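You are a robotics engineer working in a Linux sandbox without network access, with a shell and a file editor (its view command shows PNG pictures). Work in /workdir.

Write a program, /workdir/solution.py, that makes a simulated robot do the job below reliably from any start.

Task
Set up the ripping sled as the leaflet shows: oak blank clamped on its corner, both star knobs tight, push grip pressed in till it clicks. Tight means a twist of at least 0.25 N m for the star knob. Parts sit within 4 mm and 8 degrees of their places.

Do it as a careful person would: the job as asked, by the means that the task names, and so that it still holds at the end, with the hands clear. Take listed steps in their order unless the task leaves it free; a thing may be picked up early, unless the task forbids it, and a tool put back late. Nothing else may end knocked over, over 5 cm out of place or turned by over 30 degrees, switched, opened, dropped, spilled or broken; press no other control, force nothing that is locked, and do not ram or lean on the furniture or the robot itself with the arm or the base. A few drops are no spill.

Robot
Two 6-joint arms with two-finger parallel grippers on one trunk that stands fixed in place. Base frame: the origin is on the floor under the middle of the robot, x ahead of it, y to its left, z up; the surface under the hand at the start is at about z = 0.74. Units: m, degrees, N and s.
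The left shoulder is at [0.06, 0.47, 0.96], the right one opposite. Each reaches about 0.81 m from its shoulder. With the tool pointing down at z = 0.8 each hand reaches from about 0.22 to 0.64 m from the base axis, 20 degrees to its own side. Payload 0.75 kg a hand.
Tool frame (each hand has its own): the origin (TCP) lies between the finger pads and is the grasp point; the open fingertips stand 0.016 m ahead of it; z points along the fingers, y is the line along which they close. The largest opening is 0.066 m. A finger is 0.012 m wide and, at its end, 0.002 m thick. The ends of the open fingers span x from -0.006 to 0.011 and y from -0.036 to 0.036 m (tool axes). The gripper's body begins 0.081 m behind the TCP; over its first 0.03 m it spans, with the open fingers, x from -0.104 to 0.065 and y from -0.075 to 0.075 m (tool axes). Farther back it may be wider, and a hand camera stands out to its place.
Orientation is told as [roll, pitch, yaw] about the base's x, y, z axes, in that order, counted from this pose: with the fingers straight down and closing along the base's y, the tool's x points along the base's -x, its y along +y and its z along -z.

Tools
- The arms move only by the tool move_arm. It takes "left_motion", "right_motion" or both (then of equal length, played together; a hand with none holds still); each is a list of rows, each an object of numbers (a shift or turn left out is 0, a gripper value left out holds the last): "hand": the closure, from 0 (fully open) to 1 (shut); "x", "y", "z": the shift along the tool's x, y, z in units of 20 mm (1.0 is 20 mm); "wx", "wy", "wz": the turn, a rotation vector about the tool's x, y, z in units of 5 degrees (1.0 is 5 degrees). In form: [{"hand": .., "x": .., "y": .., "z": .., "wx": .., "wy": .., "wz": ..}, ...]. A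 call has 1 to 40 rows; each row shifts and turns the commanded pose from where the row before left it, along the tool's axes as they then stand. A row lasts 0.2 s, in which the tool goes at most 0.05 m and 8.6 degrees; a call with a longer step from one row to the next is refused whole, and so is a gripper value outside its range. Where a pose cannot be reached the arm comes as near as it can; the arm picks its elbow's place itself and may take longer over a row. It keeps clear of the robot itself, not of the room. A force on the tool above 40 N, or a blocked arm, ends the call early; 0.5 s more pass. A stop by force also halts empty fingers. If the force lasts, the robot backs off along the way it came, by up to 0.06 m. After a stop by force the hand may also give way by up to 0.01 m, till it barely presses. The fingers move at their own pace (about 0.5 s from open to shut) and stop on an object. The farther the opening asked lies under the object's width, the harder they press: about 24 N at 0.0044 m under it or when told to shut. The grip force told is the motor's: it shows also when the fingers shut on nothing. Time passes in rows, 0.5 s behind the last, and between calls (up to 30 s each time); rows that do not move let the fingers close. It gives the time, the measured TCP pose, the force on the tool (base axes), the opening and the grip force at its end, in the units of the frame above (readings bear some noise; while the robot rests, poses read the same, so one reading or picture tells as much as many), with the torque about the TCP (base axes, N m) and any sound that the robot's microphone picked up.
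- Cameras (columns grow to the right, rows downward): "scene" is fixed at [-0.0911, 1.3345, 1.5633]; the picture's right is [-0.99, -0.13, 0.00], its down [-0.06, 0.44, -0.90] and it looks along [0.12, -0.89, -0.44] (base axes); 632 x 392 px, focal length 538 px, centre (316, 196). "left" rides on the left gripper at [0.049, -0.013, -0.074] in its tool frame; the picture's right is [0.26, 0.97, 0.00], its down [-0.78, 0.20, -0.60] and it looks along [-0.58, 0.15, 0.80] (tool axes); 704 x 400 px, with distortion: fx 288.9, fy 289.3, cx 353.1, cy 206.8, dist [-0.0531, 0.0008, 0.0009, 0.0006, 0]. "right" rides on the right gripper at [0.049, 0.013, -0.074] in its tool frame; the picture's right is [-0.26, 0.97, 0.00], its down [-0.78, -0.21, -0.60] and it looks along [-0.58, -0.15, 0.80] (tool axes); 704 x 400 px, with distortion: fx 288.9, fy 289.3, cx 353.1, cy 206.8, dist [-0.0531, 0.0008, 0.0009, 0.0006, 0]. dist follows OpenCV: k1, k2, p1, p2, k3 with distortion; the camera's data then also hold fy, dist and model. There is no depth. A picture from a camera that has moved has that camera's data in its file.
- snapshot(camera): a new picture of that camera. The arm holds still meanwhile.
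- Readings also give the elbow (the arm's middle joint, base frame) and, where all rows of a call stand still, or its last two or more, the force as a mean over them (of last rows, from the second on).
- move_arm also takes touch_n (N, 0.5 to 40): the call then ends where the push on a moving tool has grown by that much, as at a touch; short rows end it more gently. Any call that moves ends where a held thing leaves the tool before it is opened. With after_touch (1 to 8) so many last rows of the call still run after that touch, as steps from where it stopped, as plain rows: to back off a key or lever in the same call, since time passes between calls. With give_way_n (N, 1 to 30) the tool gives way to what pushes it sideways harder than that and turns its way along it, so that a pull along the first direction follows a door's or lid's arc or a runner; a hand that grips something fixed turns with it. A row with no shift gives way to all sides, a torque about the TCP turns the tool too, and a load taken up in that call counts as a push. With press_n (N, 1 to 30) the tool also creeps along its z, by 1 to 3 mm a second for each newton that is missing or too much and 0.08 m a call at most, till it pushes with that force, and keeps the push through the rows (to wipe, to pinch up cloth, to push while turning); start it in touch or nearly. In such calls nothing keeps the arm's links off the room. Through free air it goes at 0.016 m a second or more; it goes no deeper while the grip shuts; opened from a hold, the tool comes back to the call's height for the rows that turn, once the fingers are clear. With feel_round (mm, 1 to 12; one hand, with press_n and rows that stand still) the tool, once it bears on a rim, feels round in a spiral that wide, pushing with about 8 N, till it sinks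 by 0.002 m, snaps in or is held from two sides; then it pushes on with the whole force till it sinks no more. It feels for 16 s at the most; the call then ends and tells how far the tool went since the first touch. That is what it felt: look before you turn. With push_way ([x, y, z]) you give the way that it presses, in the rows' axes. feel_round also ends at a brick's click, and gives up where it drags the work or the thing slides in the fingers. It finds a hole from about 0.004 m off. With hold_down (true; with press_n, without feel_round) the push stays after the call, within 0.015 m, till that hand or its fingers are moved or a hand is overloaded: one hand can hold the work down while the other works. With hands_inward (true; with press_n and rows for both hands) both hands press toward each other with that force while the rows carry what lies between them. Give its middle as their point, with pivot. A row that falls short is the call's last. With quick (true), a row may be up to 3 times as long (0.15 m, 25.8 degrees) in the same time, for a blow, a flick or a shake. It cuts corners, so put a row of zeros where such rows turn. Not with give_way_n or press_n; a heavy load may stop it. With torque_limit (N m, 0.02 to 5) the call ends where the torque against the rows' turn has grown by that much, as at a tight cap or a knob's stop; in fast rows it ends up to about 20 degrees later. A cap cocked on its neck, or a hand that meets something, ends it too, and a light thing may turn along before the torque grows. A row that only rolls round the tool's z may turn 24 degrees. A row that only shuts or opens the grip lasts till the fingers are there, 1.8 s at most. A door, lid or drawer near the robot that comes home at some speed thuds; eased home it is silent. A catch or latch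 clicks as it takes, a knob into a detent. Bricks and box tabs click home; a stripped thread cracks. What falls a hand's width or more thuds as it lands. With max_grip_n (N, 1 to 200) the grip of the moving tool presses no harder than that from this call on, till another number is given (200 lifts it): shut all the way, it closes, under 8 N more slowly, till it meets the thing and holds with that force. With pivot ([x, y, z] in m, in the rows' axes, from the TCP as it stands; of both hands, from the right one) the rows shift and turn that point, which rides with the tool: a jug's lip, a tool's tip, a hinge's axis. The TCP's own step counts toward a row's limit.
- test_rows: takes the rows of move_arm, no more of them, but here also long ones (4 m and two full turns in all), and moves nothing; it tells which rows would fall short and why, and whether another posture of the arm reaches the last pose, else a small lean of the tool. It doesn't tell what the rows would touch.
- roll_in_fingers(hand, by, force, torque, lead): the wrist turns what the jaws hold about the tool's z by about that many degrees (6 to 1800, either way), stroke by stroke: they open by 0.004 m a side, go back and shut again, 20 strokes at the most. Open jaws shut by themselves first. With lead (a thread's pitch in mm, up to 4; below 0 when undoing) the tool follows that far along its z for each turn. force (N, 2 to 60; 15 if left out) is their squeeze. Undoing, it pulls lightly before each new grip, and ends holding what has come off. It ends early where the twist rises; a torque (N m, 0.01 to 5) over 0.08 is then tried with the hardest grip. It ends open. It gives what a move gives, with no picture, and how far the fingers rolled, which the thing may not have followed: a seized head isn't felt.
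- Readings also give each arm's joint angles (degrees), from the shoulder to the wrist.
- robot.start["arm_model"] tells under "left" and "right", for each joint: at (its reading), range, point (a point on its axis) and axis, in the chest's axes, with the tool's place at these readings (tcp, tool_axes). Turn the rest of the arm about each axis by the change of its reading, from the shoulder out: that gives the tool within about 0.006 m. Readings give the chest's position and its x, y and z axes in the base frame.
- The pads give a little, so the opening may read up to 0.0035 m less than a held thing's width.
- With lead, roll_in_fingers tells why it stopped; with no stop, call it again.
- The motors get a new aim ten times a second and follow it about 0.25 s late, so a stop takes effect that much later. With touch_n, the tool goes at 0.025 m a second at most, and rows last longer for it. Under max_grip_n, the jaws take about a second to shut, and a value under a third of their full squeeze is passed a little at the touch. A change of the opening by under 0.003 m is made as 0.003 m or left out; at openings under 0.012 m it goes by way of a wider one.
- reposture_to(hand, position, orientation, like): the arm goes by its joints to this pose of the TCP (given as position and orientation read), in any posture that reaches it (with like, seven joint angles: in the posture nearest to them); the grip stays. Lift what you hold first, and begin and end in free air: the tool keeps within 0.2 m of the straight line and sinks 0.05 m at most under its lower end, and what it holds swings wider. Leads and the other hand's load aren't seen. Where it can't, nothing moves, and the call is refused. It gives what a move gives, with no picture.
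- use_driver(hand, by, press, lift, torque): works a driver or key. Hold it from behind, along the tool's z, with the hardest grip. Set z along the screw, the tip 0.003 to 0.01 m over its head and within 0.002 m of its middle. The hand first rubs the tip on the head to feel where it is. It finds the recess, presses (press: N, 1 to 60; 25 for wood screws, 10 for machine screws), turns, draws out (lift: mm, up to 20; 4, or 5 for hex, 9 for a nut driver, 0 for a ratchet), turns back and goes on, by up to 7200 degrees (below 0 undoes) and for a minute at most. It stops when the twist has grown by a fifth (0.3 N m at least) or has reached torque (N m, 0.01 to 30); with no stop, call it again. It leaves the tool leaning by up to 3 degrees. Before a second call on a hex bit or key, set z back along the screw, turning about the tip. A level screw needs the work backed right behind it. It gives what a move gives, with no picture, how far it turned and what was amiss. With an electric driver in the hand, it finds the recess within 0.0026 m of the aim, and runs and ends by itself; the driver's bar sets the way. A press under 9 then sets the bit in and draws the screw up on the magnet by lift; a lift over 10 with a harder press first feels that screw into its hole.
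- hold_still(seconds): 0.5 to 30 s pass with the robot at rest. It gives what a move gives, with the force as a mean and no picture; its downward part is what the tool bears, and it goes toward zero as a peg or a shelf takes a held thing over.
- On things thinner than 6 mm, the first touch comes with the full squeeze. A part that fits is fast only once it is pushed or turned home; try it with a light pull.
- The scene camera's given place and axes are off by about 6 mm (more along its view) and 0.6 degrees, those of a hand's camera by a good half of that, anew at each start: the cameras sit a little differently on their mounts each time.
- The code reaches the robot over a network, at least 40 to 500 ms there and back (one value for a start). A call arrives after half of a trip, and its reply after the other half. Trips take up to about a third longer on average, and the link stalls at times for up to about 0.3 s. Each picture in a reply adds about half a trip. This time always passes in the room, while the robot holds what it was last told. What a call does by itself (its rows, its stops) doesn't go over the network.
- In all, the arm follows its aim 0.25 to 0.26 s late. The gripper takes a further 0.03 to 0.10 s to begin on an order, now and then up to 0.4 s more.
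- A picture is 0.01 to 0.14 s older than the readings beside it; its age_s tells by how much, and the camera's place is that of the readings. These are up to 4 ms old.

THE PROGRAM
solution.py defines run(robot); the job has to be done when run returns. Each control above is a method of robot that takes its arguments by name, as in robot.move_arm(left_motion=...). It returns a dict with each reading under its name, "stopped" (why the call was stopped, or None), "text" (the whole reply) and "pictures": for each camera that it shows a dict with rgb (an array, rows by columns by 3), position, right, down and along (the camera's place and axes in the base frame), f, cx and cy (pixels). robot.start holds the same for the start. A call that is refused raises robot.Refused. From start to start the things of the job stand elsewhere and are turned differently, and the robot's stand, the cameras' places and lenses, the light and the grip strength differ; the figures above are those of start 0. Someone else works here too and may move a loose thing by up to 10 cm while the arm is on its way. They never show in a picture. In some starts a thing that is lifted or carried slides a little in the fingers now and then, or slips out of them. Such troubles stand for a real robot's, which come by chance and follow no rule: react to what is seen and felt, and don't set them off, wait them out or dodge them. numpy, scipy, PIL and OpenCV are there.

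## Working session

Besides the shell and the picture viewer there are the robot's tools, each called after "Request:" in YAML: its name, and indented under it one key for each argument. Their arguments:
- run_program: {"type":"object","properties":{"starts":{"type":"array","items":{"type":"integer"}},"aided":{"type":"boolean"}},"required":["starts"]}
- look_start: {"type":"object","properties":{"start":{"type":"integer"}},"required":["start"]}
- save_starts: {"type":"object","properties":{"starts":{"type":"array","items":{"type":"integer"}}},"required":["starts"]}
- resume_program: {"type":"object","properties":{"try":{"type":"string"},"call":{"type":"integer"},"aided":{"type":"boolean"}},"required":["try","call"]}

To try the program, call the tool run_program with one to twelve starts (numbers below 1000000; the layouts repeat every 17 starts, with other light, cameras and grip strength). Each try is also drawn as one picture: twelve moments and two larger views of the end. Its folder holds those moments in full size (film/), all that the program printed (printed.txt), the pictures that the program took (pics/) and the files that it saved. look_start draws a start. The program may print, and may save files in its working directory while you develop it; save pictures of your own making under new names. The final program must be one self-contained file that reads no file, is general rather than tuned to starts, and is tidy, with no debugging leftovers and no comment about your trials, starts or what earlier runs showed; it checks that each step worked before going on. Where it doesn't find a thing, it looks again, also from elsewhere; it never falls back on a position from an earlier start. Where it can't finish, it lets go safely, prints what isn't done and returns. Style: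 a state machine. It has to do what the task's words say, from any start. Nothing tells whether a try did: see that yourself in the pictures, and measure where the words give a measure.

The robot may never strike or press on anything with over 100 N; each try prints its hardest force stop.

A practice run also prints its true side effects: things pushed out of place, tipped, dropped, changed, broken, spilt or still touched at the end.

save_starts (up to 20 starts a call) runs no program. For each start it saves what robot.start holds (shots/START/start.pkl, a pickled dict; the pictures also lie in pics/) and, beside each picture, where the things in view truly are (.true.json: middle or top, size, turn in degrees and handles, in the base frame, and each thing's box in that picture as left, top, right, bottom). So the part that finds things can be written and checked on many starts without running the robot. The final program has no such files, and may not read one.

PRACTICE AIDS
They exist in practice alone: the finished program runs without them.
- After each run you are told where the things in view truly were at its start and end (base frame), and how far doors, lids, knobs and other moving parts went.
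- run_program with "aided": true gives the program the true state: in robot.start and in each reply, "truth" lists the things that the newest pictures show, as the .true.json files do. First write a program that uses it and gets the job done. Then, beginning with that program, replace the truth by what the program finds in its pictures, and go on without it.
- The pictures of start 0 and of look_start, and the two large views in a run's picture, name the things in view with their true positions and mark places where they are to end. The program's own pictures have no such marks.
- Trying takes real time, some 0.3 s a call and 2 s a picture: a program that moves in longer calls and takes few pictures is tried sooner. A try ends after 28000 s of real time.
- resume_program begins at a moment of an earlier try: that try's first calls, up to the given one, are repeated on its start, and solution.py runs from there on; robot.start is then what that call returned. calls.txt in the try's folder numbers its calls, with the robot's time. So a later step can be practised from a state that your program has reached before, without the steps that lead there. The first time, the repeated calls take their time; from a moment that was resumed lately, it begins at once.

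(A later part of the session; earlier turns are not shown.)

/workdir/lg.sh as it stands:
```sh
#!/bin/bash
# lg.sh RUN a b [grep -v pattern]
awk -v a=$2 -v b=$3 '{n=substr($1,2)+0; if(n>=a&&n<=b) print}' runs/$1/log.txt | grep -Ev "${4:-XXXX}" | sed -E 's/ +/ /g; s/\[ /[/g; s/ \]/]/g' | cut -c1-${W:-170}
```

View /workdir/v/a.png

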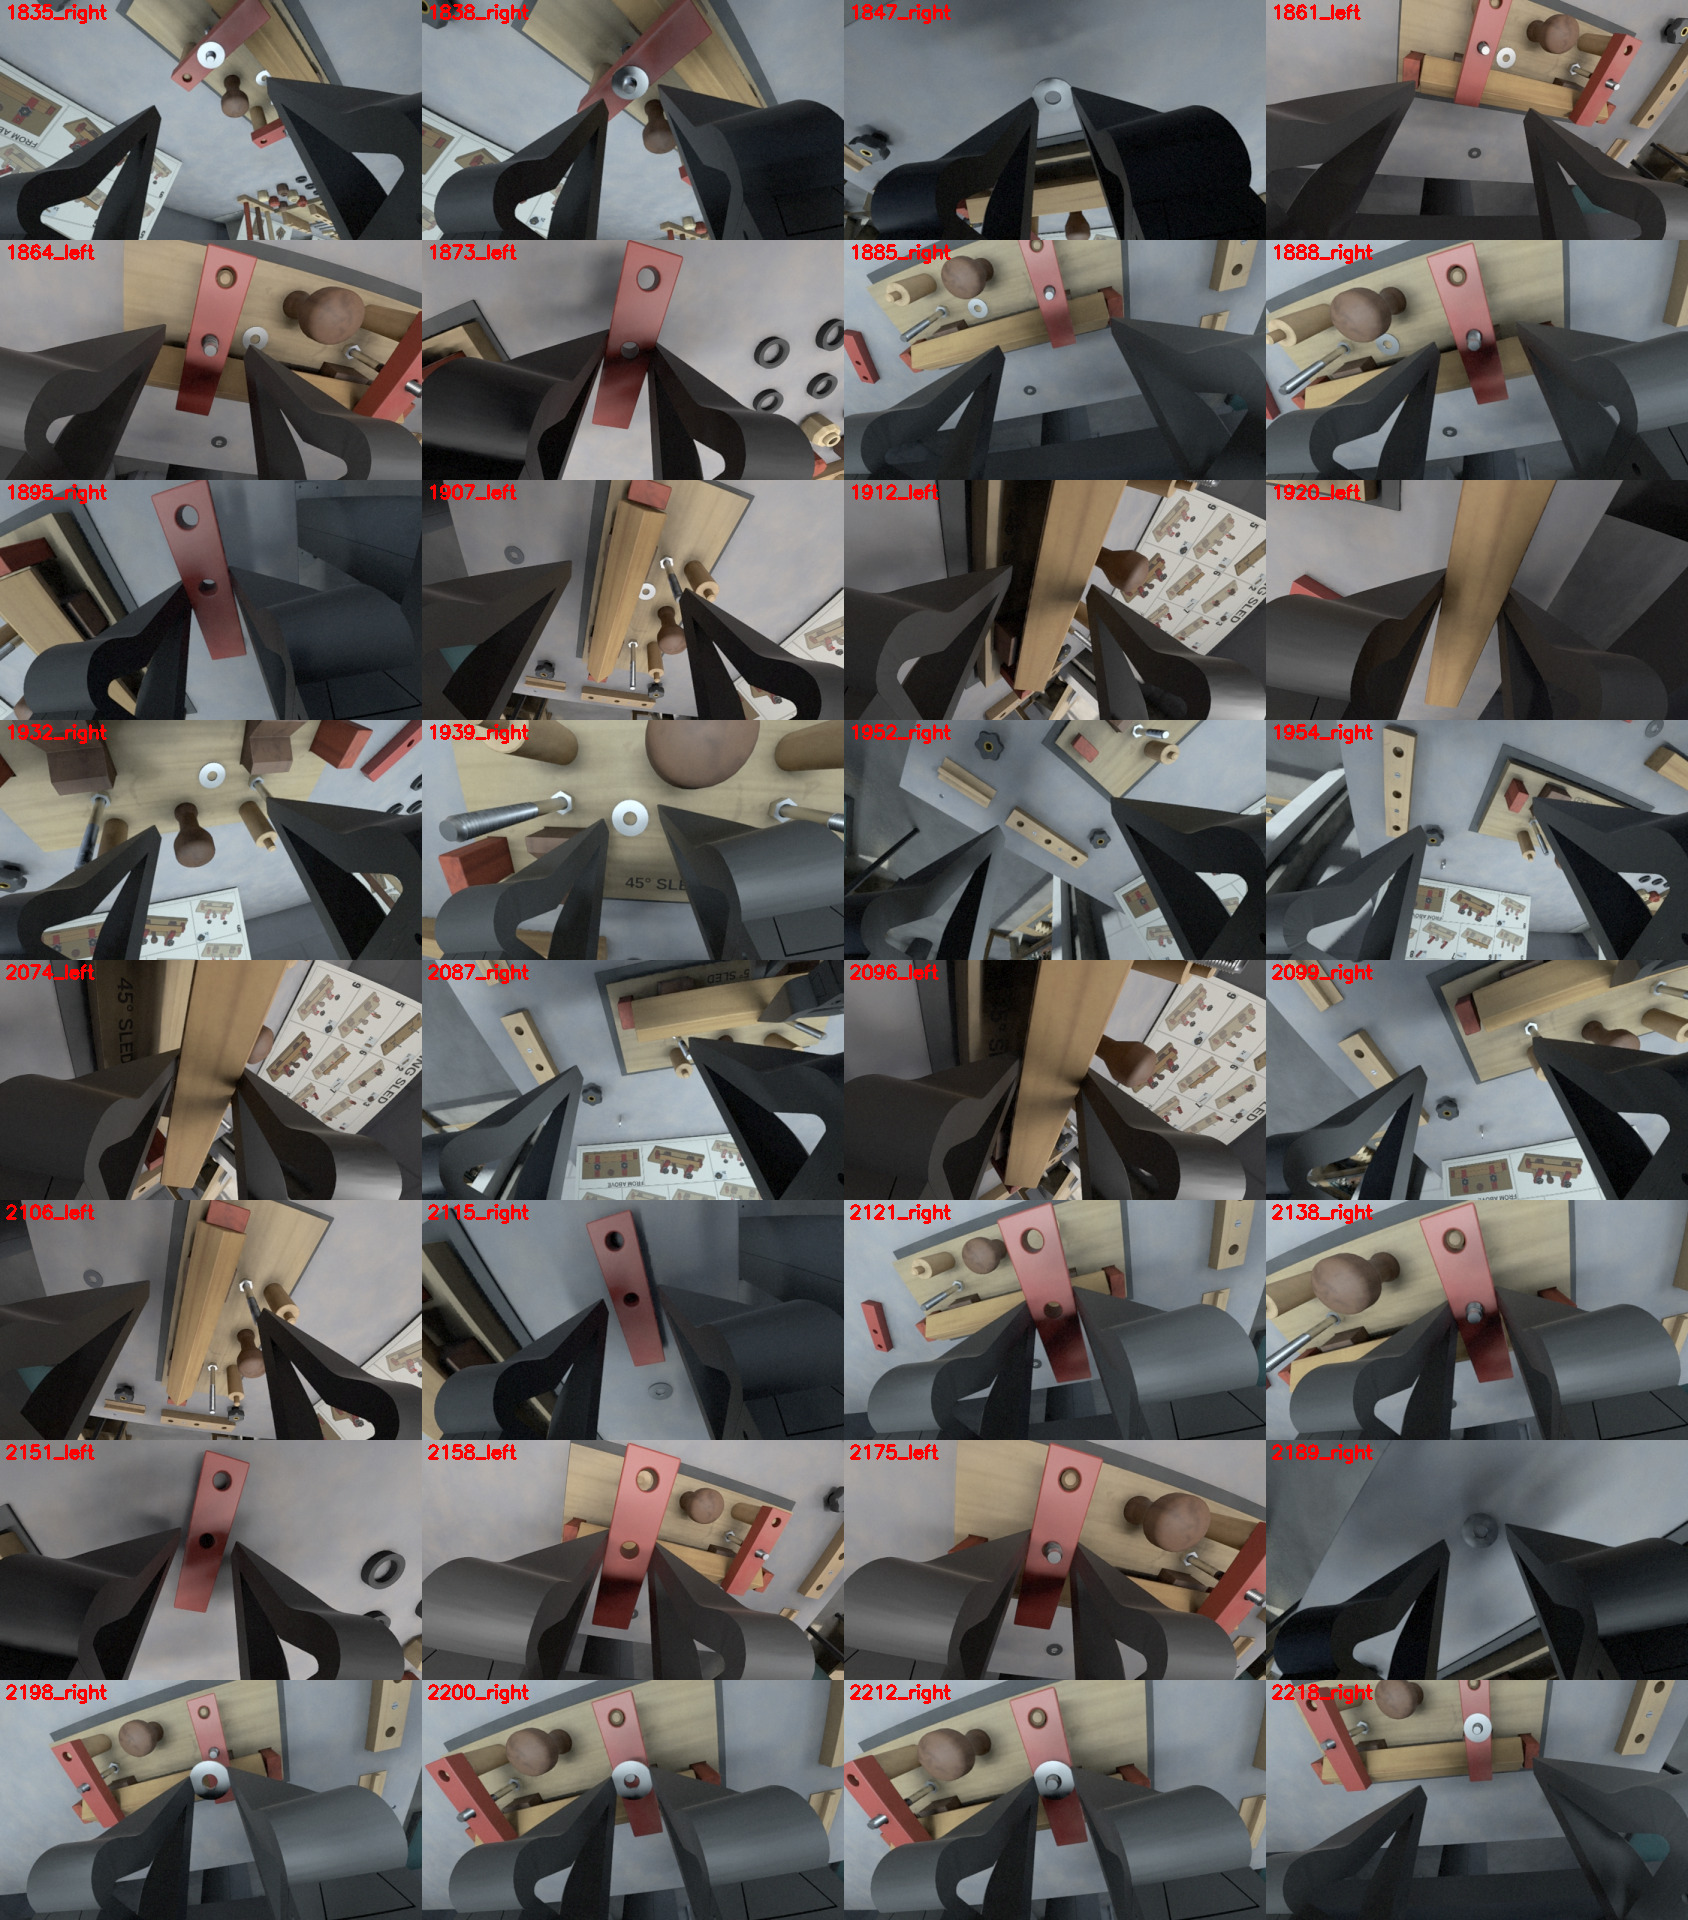

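```bash
cd /workdir && W=150 ./lg.sh 056_start201 705 765; echo; W=150 ./lg.sh 055_start197 632 720; W=150 ./lg.sh 056_start202 532 560
```

```text
[707] askew 0.84 0.84 [-0.1 0.1 0.1 1.3 0.7 -0.]
[707] locate washer 0.84 0.77 208 [-0.1 0. 0.1 0. 0. -0.]
[710] settled [0.1 0.8 -0.6 0.5 -0.7 -0.] 2
[711] grip 21.70 of 24.00 tool moved [-0.3 -0. -0.2 0. 0.6 -0.1]
[712] CARRY t 1333
[714] behold washer 0.86 74 [-0.6 0.2 -0.3 -0.1 -1.7 -0.1] [0.86, 0.78, 0.73, 0.7]
[714] sled 0.83 137 [0.2 -0. 0.4 -0.1 -0. -0.1]
[714] INSERT t 1340
[716] behold washer 0.86 71 [-0.5 0.3 0.8 0.3 -8.7 0.3] [0.86, 0.87, 0.77, 0.85]
[716] sled 0.80 127 [-0.1 -0.6 -0.2 -0. -0. 0.]
[718] behold washer 0.93 72 [-0.1 0. 0.2 0.2 0.1 0.2] [0.93, 0.93, 0.63, 0.92]
[718] sled 0.77 114 [-0.4 0.4 -0.4 -0.1 -0. -0.]
[725] settled [0.3 -0.2 0.2 -1.1 -0.1 -0.5] 7
[726] entered [0.4 1.2 2.9]
[728] lower [1.5 1.6 12.6] [-1. 0.3 0.6] [-0. 1.4 0.7 0.9 0.5 -0.4]
[728] REDIP
[737] settled [-0.5 -0.3 -0.2 -0.4 0.2 0.2] 8
[738] entered [-0. -1.1 -5.1]
[739] lower [0.6 -0.5 5.7] [0.2 -0.3 -0.1] [-0.1 0.8 -0.3 -0.2 -0.1 -0.1]
[741] lower [0.5 0.1 5.3] [-0.1 -0.1 0.2] [0.1 1.6 0.4 0.9 0.9 -0.2]
[742] behold washer 0.86 72 [-0.1 -0. 0.1 0. -0. 0.] [0.86, 0.86, 0.72, 0.64]
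[742] sled 0.71 134 [0.6 0.4 -0.4 -0. 0.1 0.]
[742] IN [-0.2 -0.1 5.2] [-0.2 -0.1 0.1] enough 6.50
[745] CHECK t 1380
[748] sled 0.80 316 [-0.6 -0.3 -0.3 -0.1 0. -0.1]
[748] SEATED? washer 0.94 94 [0.1 0.3 0. -0.1 0. 0.] free 0.95 [0.2 0.4 0.4 -0.5 0.3 -0.]
[748] TICK t 1384
[748] DONE washer
[748] CHOOSE t 1384
[748] PLAN star knob [556.3 -187.4 751.1] right tilt 18 > 18 pad [-0. -0. 18.] cost 0.86 to [497.8 -45.4 827.5]
[748] FETCH t 1384
[752] locate star knob 0.81 0.72 200 [-0.6 0.3 -0.4 -0. -0. 0.]
[755] locate star knob 0.71 0.65 409 [-0.1 -0. 0.2 0.2 0. 0.]
[757] settled [-0.2 -0.6 1. 0.4 0.2 -0.3] 1
[758] grip 36.80 of 38.50 tool moved [0.8 2.6 0.3 -0.6 -0.5 -0.3]
[759] CARRY t 1407
[761] behold star knob 0.74 193 [0.4 0.2 0. 0.2 0.9 0.5] [0.74, 0.74, 0.71, 0.72]
[761] sled 0.76 178 [-1. -0.2 -0.5 0. 0. -0.1]
[761] INSERT t 1412
[763] behold star knob 0.73 193 [-0.1 -0. 0. -0.1 -0.1 0.2] [0.73, 0.73, 0.7, 0.7]
[763] sled 0.82 143 [0.9 0.8 -0.3 -0. -0.1 -0.1]

[634] askew 0.00 0.73 [-0. -0. 0.2 -0.2 0.5 -0.]
[634] locate washer 0.73 0.55 190 [-0. -0. 0.2 -0.2 0.5 -0.]
[635] settled [-0.6 0.6 -0.5 -0.1 -0.2 0.5] 0
[636] grip 22.60 of 24.00 tool moved [-0.2 -1. 0.1 -0.1 -0.1 -0.3]
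[637] CARRY t 1106
[639] behold washer 0.67 73 [1. 0.1 0.7 1.1 2.7 -0.9] [0.67, 0.65, 0.69]
[639] sled 0.74 50 [0.6 0.5 0.1 -0. 0. -0.1]
[639] INSERT t 1111
[641] behold washer 0.71 76 [0.8 0.3 -0.1 0.5 -4.8 -0.3] [0.71, 0.71, 0.57]
[641] sled 0.70 86 [0. 0.3 0.1 0. 0. -0.1]
[643] behold washer 0.71 76 [0.2 0.1 -0.3 0.1 0.1 0.] [0.71, 0.6]
[643] sled 0.68 77 [0.3 0.2 -0.1 0. 0. -0.]
[647] settled [0.3 0.2 -0.3 -0.2 -0.2 0.2] 4
[648] entered [0.2 0.4 0.]
[649] lower [1.2 1.4 8.8] [0.7 0. 0.1] [-0.1 1.2 -0.2 -0.2 0.7 0.1]
[651] lower [2.4 1. 8.9] [1.4 -0.3 0.2] [0. 1.8 0.1 -0. 1.2 0.1]
[651] REDIP
[660] settled [1.1 0.2 0.7 -0.2 -0.1 -0.] 8
[661] entered [-0.8 0.7 -0.3]
[663] lower [1. 1.5 8.8] [0.9 -0.8 0.5] [0. 1.5 0.6 0. 0.9 -0.]
[663] REDIP
[672] settled [0.5 1.2 0.6 0.3 -0.2 -0.] 8
[673] entered [0.2 -0. 2.1]
[674] lower [0.6 1. 8.7] [0.4 0. 0.1] [0.1 1. 0.2 -0.2 0.4 0.4]
[676] lower [2. 1.6 8.2] [0.9 -0.3 0.2] [-0. 1.4 0.6 0.2 1. -0.]
[677] behold washer 0.31 70 [1.9 -0. 1.1 -0. 4.9 -0.] [0.31]
[677] sled 0.66 94 [-0.1 -0.4 -0.2 -0. 0. -0.]
[677] NOT IN [2.1 2. 8.4] [1. -0.3 0.2] enough 6.50
[679] CARRY t 1163
[679] rise 1 [4.5 14.6 24.6 25.5 37.5 41.5 41.5]
[682] behold washer 0.00 0 [0. 0. 0. 0. 0. 0.] [0.0]
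[682] sled 0.69 80 [-0.4 0. -0.2 -0.1 0. 0.1]
[682] INSERT t 1166
[684] behold washer 0.34 75 [1.5 -0.1 0.5 -1.1 8.7 0.8] [0.34]
[684] sled 0.69 82 [0.5 0.1 0.3 -0. 0. 0.]
[693] settled [0.8 -0.6 0.7 -0.3 -0.2 0.1] 8
[694] entered [-0.4 0.1 -1.3]
[696] lower [1.3 1.1 8.2] [0.6 -0.1 -0.1] [-0.1 1.3 1.1 0.4 0.3 -0.2]
[696] REDIP
[705] settled [-0.7 0.5 -1.6 0.1 0.1 0.1] 8
[706] entered [0.7 0.1 -0.6]
[708] lower [1.8 1.2 8.] [0.5 -0.1 -0.1] [0. 1.6 0.4 -0. 1.1 -0.1]
[708] REDIP
[711] settled [-0.2 0.2 1.3 0.5 -0. -0.2] 3
[712] entered [0.9 0.4 1.9]
[713] lower [1.4 1. 8.2] [0.3 -0.5 0.3] [0.1 1.3 -0.1 0. 0.6 0.2]
[715] lower [1.4 0.9 8.3] [1.1 -0.8 0.6] [-0. 1.8 -0.1 0.2 1.3 -0.1]
[716] behold washer 0.30 80 [1.7 0.2 0.9 -0.3 6.8 0.4] [0.3]
[716] sled 0.67 87 [-0.2 -0.2 0.1 -0. 0. -0.1]
[716] NOT IN [1.5 1.1 8.5] [1.1 -0.8 0.7] enough 6.50
[718] CARRY t 1214
[718] rise 1 [6.9 16.5 25.5 32.4 37.5 41.5 41.5]
[534] askew 0.66 0.68 [0.4 -0.4 -1.9 -2.3 1.7 -0.]
[534] locate washer 0.66 0.60 208 [0.4 -0.3 -1.1 -0. 0. 0.]
[535] settled [0.8 -0.1 -0.3 0. -0.3 -0.] 0
[536] grip 21.40 of 24.00 tool moved [0.2 -0.1 0.3 -0. 0.3 0.2]
[537] CARRY t 952
[539] behold washer 0.82 72 [0.1 -0. -1.7 0.1 1.6 0.1] [0.82, 0.82, 0.85, 0.78]
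[539] sled 0.85 185 [-0.2 -0.1 -0.1 0. -0. -0.1]
[539] INSERT t 960
[541] behold washer 0.89 72 [0.2 0.1 -0.4 0.3 -0.5 0.1] [0.89, 0.89, 0.83, 0.89]
[541] sled 0.81 128 [-0. -0.5 0.1 -0. -0. -0.]
[550] settled [0.2 0.3 0.3 0.1 -0.2 0.2] 8
[551] entered [-1.3 2.1 0.6]
[553] lower [-0.3 0.3 6.8] [-0.3 -0. -0.3] [0.1 1.3 0.4 0.8 0.3 -0.4]
[555] lower [0.4 1.5 6.8] [-0.4 0.4 -0.3] [0. 1.6 0.4 0.6 0.5 -0.2]
[556] behold washer 0.91 72 [0.2 -0. -0.2 0.1 -1.3 0.1] [0.91, 0.9, 0.92, 0.8]
[556] sled 0.81 148 [0.1 0.9 -0. -0.1 0.1 -0.1]
[556] IN [0.1 0.5 7.4] [-1.1 -0.5 -0.2] enough 9.30
[559] CHECK t 989
```

```bash
cd /workdir && cat off.py; grep -n "def fix" -A32 src/j_rig.py; grep -n "^WASHER" -B12 -A6 src/e_parts.py; grep -n "class Thing" -A45 src/*.py | cut -d- -f3- ; ls shots | tr '\n' ' '
```

```text
"""offline helpers: load_job(run, call) -> job, log ; sights_of(job, log, a, b)"""
import sys,pickle,time,io,resource
sys.path.insert(0,'/workdir/src')
from l_job import *
import l_job
from mont import mont
ALL={k.name:k for k in KINDS+[SLED]}
rss=lambda:resource.getrusage(resource.RUSAGE_SELF).ru_maxrss//1024
tl=lambda T:round(math.degrees(math.acos(min(1,-T[2,2]))))
def load_log(run):
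    class L(pickle.Unpickler):
        def find_class(s,module,name):
            if hasattr(l_job,name) and name[0].isupper(): return getattr(l_job,name)
            try: return super().find_class(module,name)
            except Exception: return type(name,(),dict(__init__=lambda s,*a,**k:None,__setstate__=lambda s,x:None))
    return L(open(f'/workdir/runs/{run}/log.pkl','rb')).load()
def load_job(log,call):
    class L(pickle.Unpickler):
        def persistent_load(s,name): return ALL.get(name) or log.get(name)
        def find_class(s,module,name): return getattr(l_job,name) if hasattr(l_job,name) and name[0].isupper() else super().find_class(module,name)
    name,data=log['keeps'][call]; job=L(io.BytesIO(data)).load(); job.rig.remap(); return job
def sight_of(job,d):
    arm=job.rig.arms[d['side']=='right']; s=Sight.__new__(Sight); s.arm,s.q,s.width=arm,d['q'],d['w']
    s.view=View(dict(d['meta'],rgb=cv2.imdecode(d['jpg'],1)[...,::-1])); return s.mask()
def flush():
    print('\n'.join(LOG['text'])); LOG['text'].clear()
def cases(): return pickle.load(open('/workdir/v/cases.pkl','rb'))
def open_case(c):
    cl,b=pickle.load(open(f"/workdir/v/grid_{c['run']}.pkl",'rb'))
    job=load_job(dict(keeps=c['keeps'],clutter=cl,bare=b),c['call'])
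    return job,[sight_of(job,d) for d in c['pics']]
185:    def fix(self, sight, reach=0):
186-        """Corrects the sled's place and the arm's errors by a picture; gives the sled's pose as that one shows it."""
187-        self.gauge.loosen(0.5 * MM, 0.2 * DEG)
188-        match = self.lock(sight, reach)
189-        if match is None:
190-            return None
191-        shown("fix", (SLED, match.pose))  #dev
192-        moved = gap(self.sled.pose, match.pose)
193-        if norm(moved[:2]) > 3 * MM or abs(moved[5]) > DEG:
194-            self.gauge.loosen(norm(moved[:2]), abs(moved[5]))
195-        seen = inv(sight.camera) @ match.pose
196-        self.gauge.learn([(sight.arm, sight.q, seen, match.info)])
197-        return sight.camera @ seen
198-
199-    def regain(self, arm):
200-        """Finds the sled again from farther off."""
201-        for view in NEAR_VIEWS:
202-            for sight in self.tour(arm, self.sled.pose[:3, 3], [view]):
203-                if self.fix(sight, 42) is not None:
204-                    return self.remap()
205-                match = find_sled(sight, self.assembly(), self.table, spread(20, 20, 1, 0.3, 0.3, 8))
206-                if match.score > 0.58 and match.count > 150:
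207-                    self.gauge.move(match.pose)
208-                    self.fix(sight)
209-                    return self.remap()
210-        raise Trouble("the sled isn't to be seen")
211-
212-    def refit(self, thing, sights):
213-        """A resting thing's match in pictures from close by, the newest first."""
214-        kind, others, widths = thing.kind, bodies(self.things, thing), (6, 4, 2, 1.2, 0.8)
215-        square = squared(kind, thing.pose, self.table)
216-        prior = thing.pose if square is None else square
217-        shifts = np.array([shift(x, y) for x in np.arange(-9, 10, 3) * MM for y in np.arange(-9, 10, 3) * MM])
164-           count=2, pinches=[((0, 0, 15), "y", 36, 0), ((15, 0, 19), "y", 36, 2), ((0, 0, 17), "x", 48, 0.3)])
165-STOP = Kind("end stop", box_shape(29.4, 15.4, 51.7), (0.74, -0.23), [rest(0), rest(7.7, 90), rest(14.7, 0, 90)], 2, (2, 1),
166-            count=2, pinches=[((0, 0, z), axis, width, (z - 26) / 20)
167-                              for z in (26, 35, 44) for axis, width in (("y", 16), ("x", 30))])
168-GRIP = Kind("push grip", grip_shape(), (0.28, -0.2), [rest(10.1, 0, 83)], 24,
169-            leans=True, pinches=[((0, 0, 21), "y", 21.6, 0), ((0, 0, 29), "y", 18.8, 0), ((0, 0, 61), "y", 34.8, 1)])
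170-POST = Kind("heel post", post_shape(), (0.23, -0.33), [rest(0), rest(11, 0, 90)], 24,
171-            count=2, pinches=[((0, 0, z), "y", 22, (z - 28) / 20) for z in (28, 40, 52)])
172-BLANK = Kind("blank", blank_shape(), (0.21, -0.38), [rest(15)], 2, (1, 4),
173-             pinches=[((0, y, 0), "x", 30, y / 12) for y in (0, 22)])
174-BAR = Kind("clamp bar", bar_shape(), (0.7, -0.07), [rest(0), rest(54.2, 0, -90), rest(11.9, 90)], 1, (2, 1),
175-           count=2, pinches=[((x, 0, 8.5), "y", 24, abs(x) / 25) for x in (0, 17, -22)] + [((-20, 0, 8), "z", 16, 2)])
176:WASHER = Kind("washer", washer_shape(), (0, 0), [rest(0), rest(5, 0, 38)], 24,
177-              count=2, leans=True, pinches=[((0, 0, 1), "y", 24, 0)])
178-KNOB = Kind("star knob", knob_shape(), (0, 0), [rest(0), rest(8.4, 0, 60), rest(19, 0, 90), rest(23, 180)], 6,
179-            count=2, rim=True, pinches=[((0, 0, 18), "y", 38.5, 0), ((0, 0, 15.5), "y", 38.5, 3), ((0, 0, 3), "y", 18, 1)])
180-KINDS = [BLANK, RACK, RAIL, BAR, VEE, STOP, POST, GRIP, KNOB, WASHER]
src/h_find.py:17:class Thing:
    """A thing on the table, in a hand, or in its seat on the sled."""

    def __init__(self, kind, pose, carrier=None):
        self.kind, self.seen = kind, True
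        self.place(pose, carrier)

    def place(self, pose, carrier=None, snug=False):
        """It is at this pose, and from now on rides with the carrier, if any; a snug one can't move on it."""
        self.carrier, self.local, self.snug = carrier, inv(carrier.pose()) @ pose if carrier else pose, snug

    @property
    def pose(self):
        return self.carrier.pose() @ self.local if self.carrier else self.local

    @property
    def middle(self):
        return apply(self.pose, self.kind.middle)


def bodies(things, but=None):
    return [(thing.kind.shape, thing.pose) for thing in things if thing is not but]


def likeness(view, tint):
    """How much each pixel has this tint; no tint at all stands for black. Glare makes a strong tint paler."""
    colour, way, full = view.colour(), np.float32(unit(tint)), norm(tint)
    strength = np.clip(colour[..., :2] @ way, 0.75 * full if full > 0.5 else full, full)
    off = np.linalg.norm(colour[..., :2] - strength[..., None] * way, axis=2) / (0.045 + 0.14 * strength)
    return np.exp(-0.5 * off ** 2) * (1 if any(tint) else np.clip(-colour[..., 2] / 0.25 - 0.4, 0, 1))


def from_above(sight, image, height):
    """The image laid on a level plane, cell by cell; zero where it doesn't reach."""
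    x, y = Space.X[::4, ::4], Space.Y[::4, ::4]
    seen = apply(inv(sight.camera), np.stack([x, y, np.full(x.shape, height)], -1))
    covered = (seen[..., 2] > 0.55 * np.hypot(seen[..., 0], seen[..., 1])) & (np.linalg.norm(seen, axis=2) < 0.62)
    at = np.dstack([sight.view.pixels(seen), covered]).astype(np.float32)
    at = cv2.warpAffine(at, np.array([[4.0, 0, 0], [0, 4, 0]]), Space.X.shape[::-1])
    return cv2.remap(image, np.where(at[..., 2:] > 0.999, at[..., :2], np.float32(-9)), None, cv2.INTER_NEAREST)


def colour_seeds(kind, way, sights, floor, taken, count):
    """The places on the table where the pictures show the most of this kind's colour within its footprint."""
    middle, level = apply(way, kind.middle), floor + np.median(apply(way, kind.cloud)[:, 2])
    total = sum(from_above(sight, np.float32(np.dstack([likeness(sight.view, kind.tint) * sight.view.free,
0 1 10 11 12 13 14 15 16 190 192 2 3 4 5 6 7 8 9 
```

```bash
cd /workdir && cat > t102.py <<'E'
import cv2,glob,numpy as np,sys
run=sys.argv[1]; ns=[int(n) for n in sys.argv[2].split(',')]; x0,y0,x1,y1=map(int,sys.argv[3:7]); cols=int(sys.argv[7]); sc=float(sys.argv[8])
ims=[]
for n in ns:
    f=glob.glob(f'runs/{run}/pics/{n:03d}_*.png')[0]
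    im=cv2.resize(cv2.imread(f)[y0:y1,x0:x1],None,fx=sc,fy=sc,interpolation=cv2.INTER_CUBIC)
    cv2.putText(im,str(n),(3,14),0,.5,(0,0,255),2); ims.append(im)
while len(ims)%cols: ims.append(np.zeros_like(ims[0]))
cv2.imwrite('v/a.png',np.vstack([np.hstack(ims[i:i+cols]) for i in range(0,len(ims),cols)]))
E
./py t102.py 057_start211 671,673,708,716,746,753,793,802,826,833,863,871,884,891,909,946,991,1023,1053,1095,1116,1159,1197,1235 295 120 405 230 6 2.6
```

```text
(no output)
```

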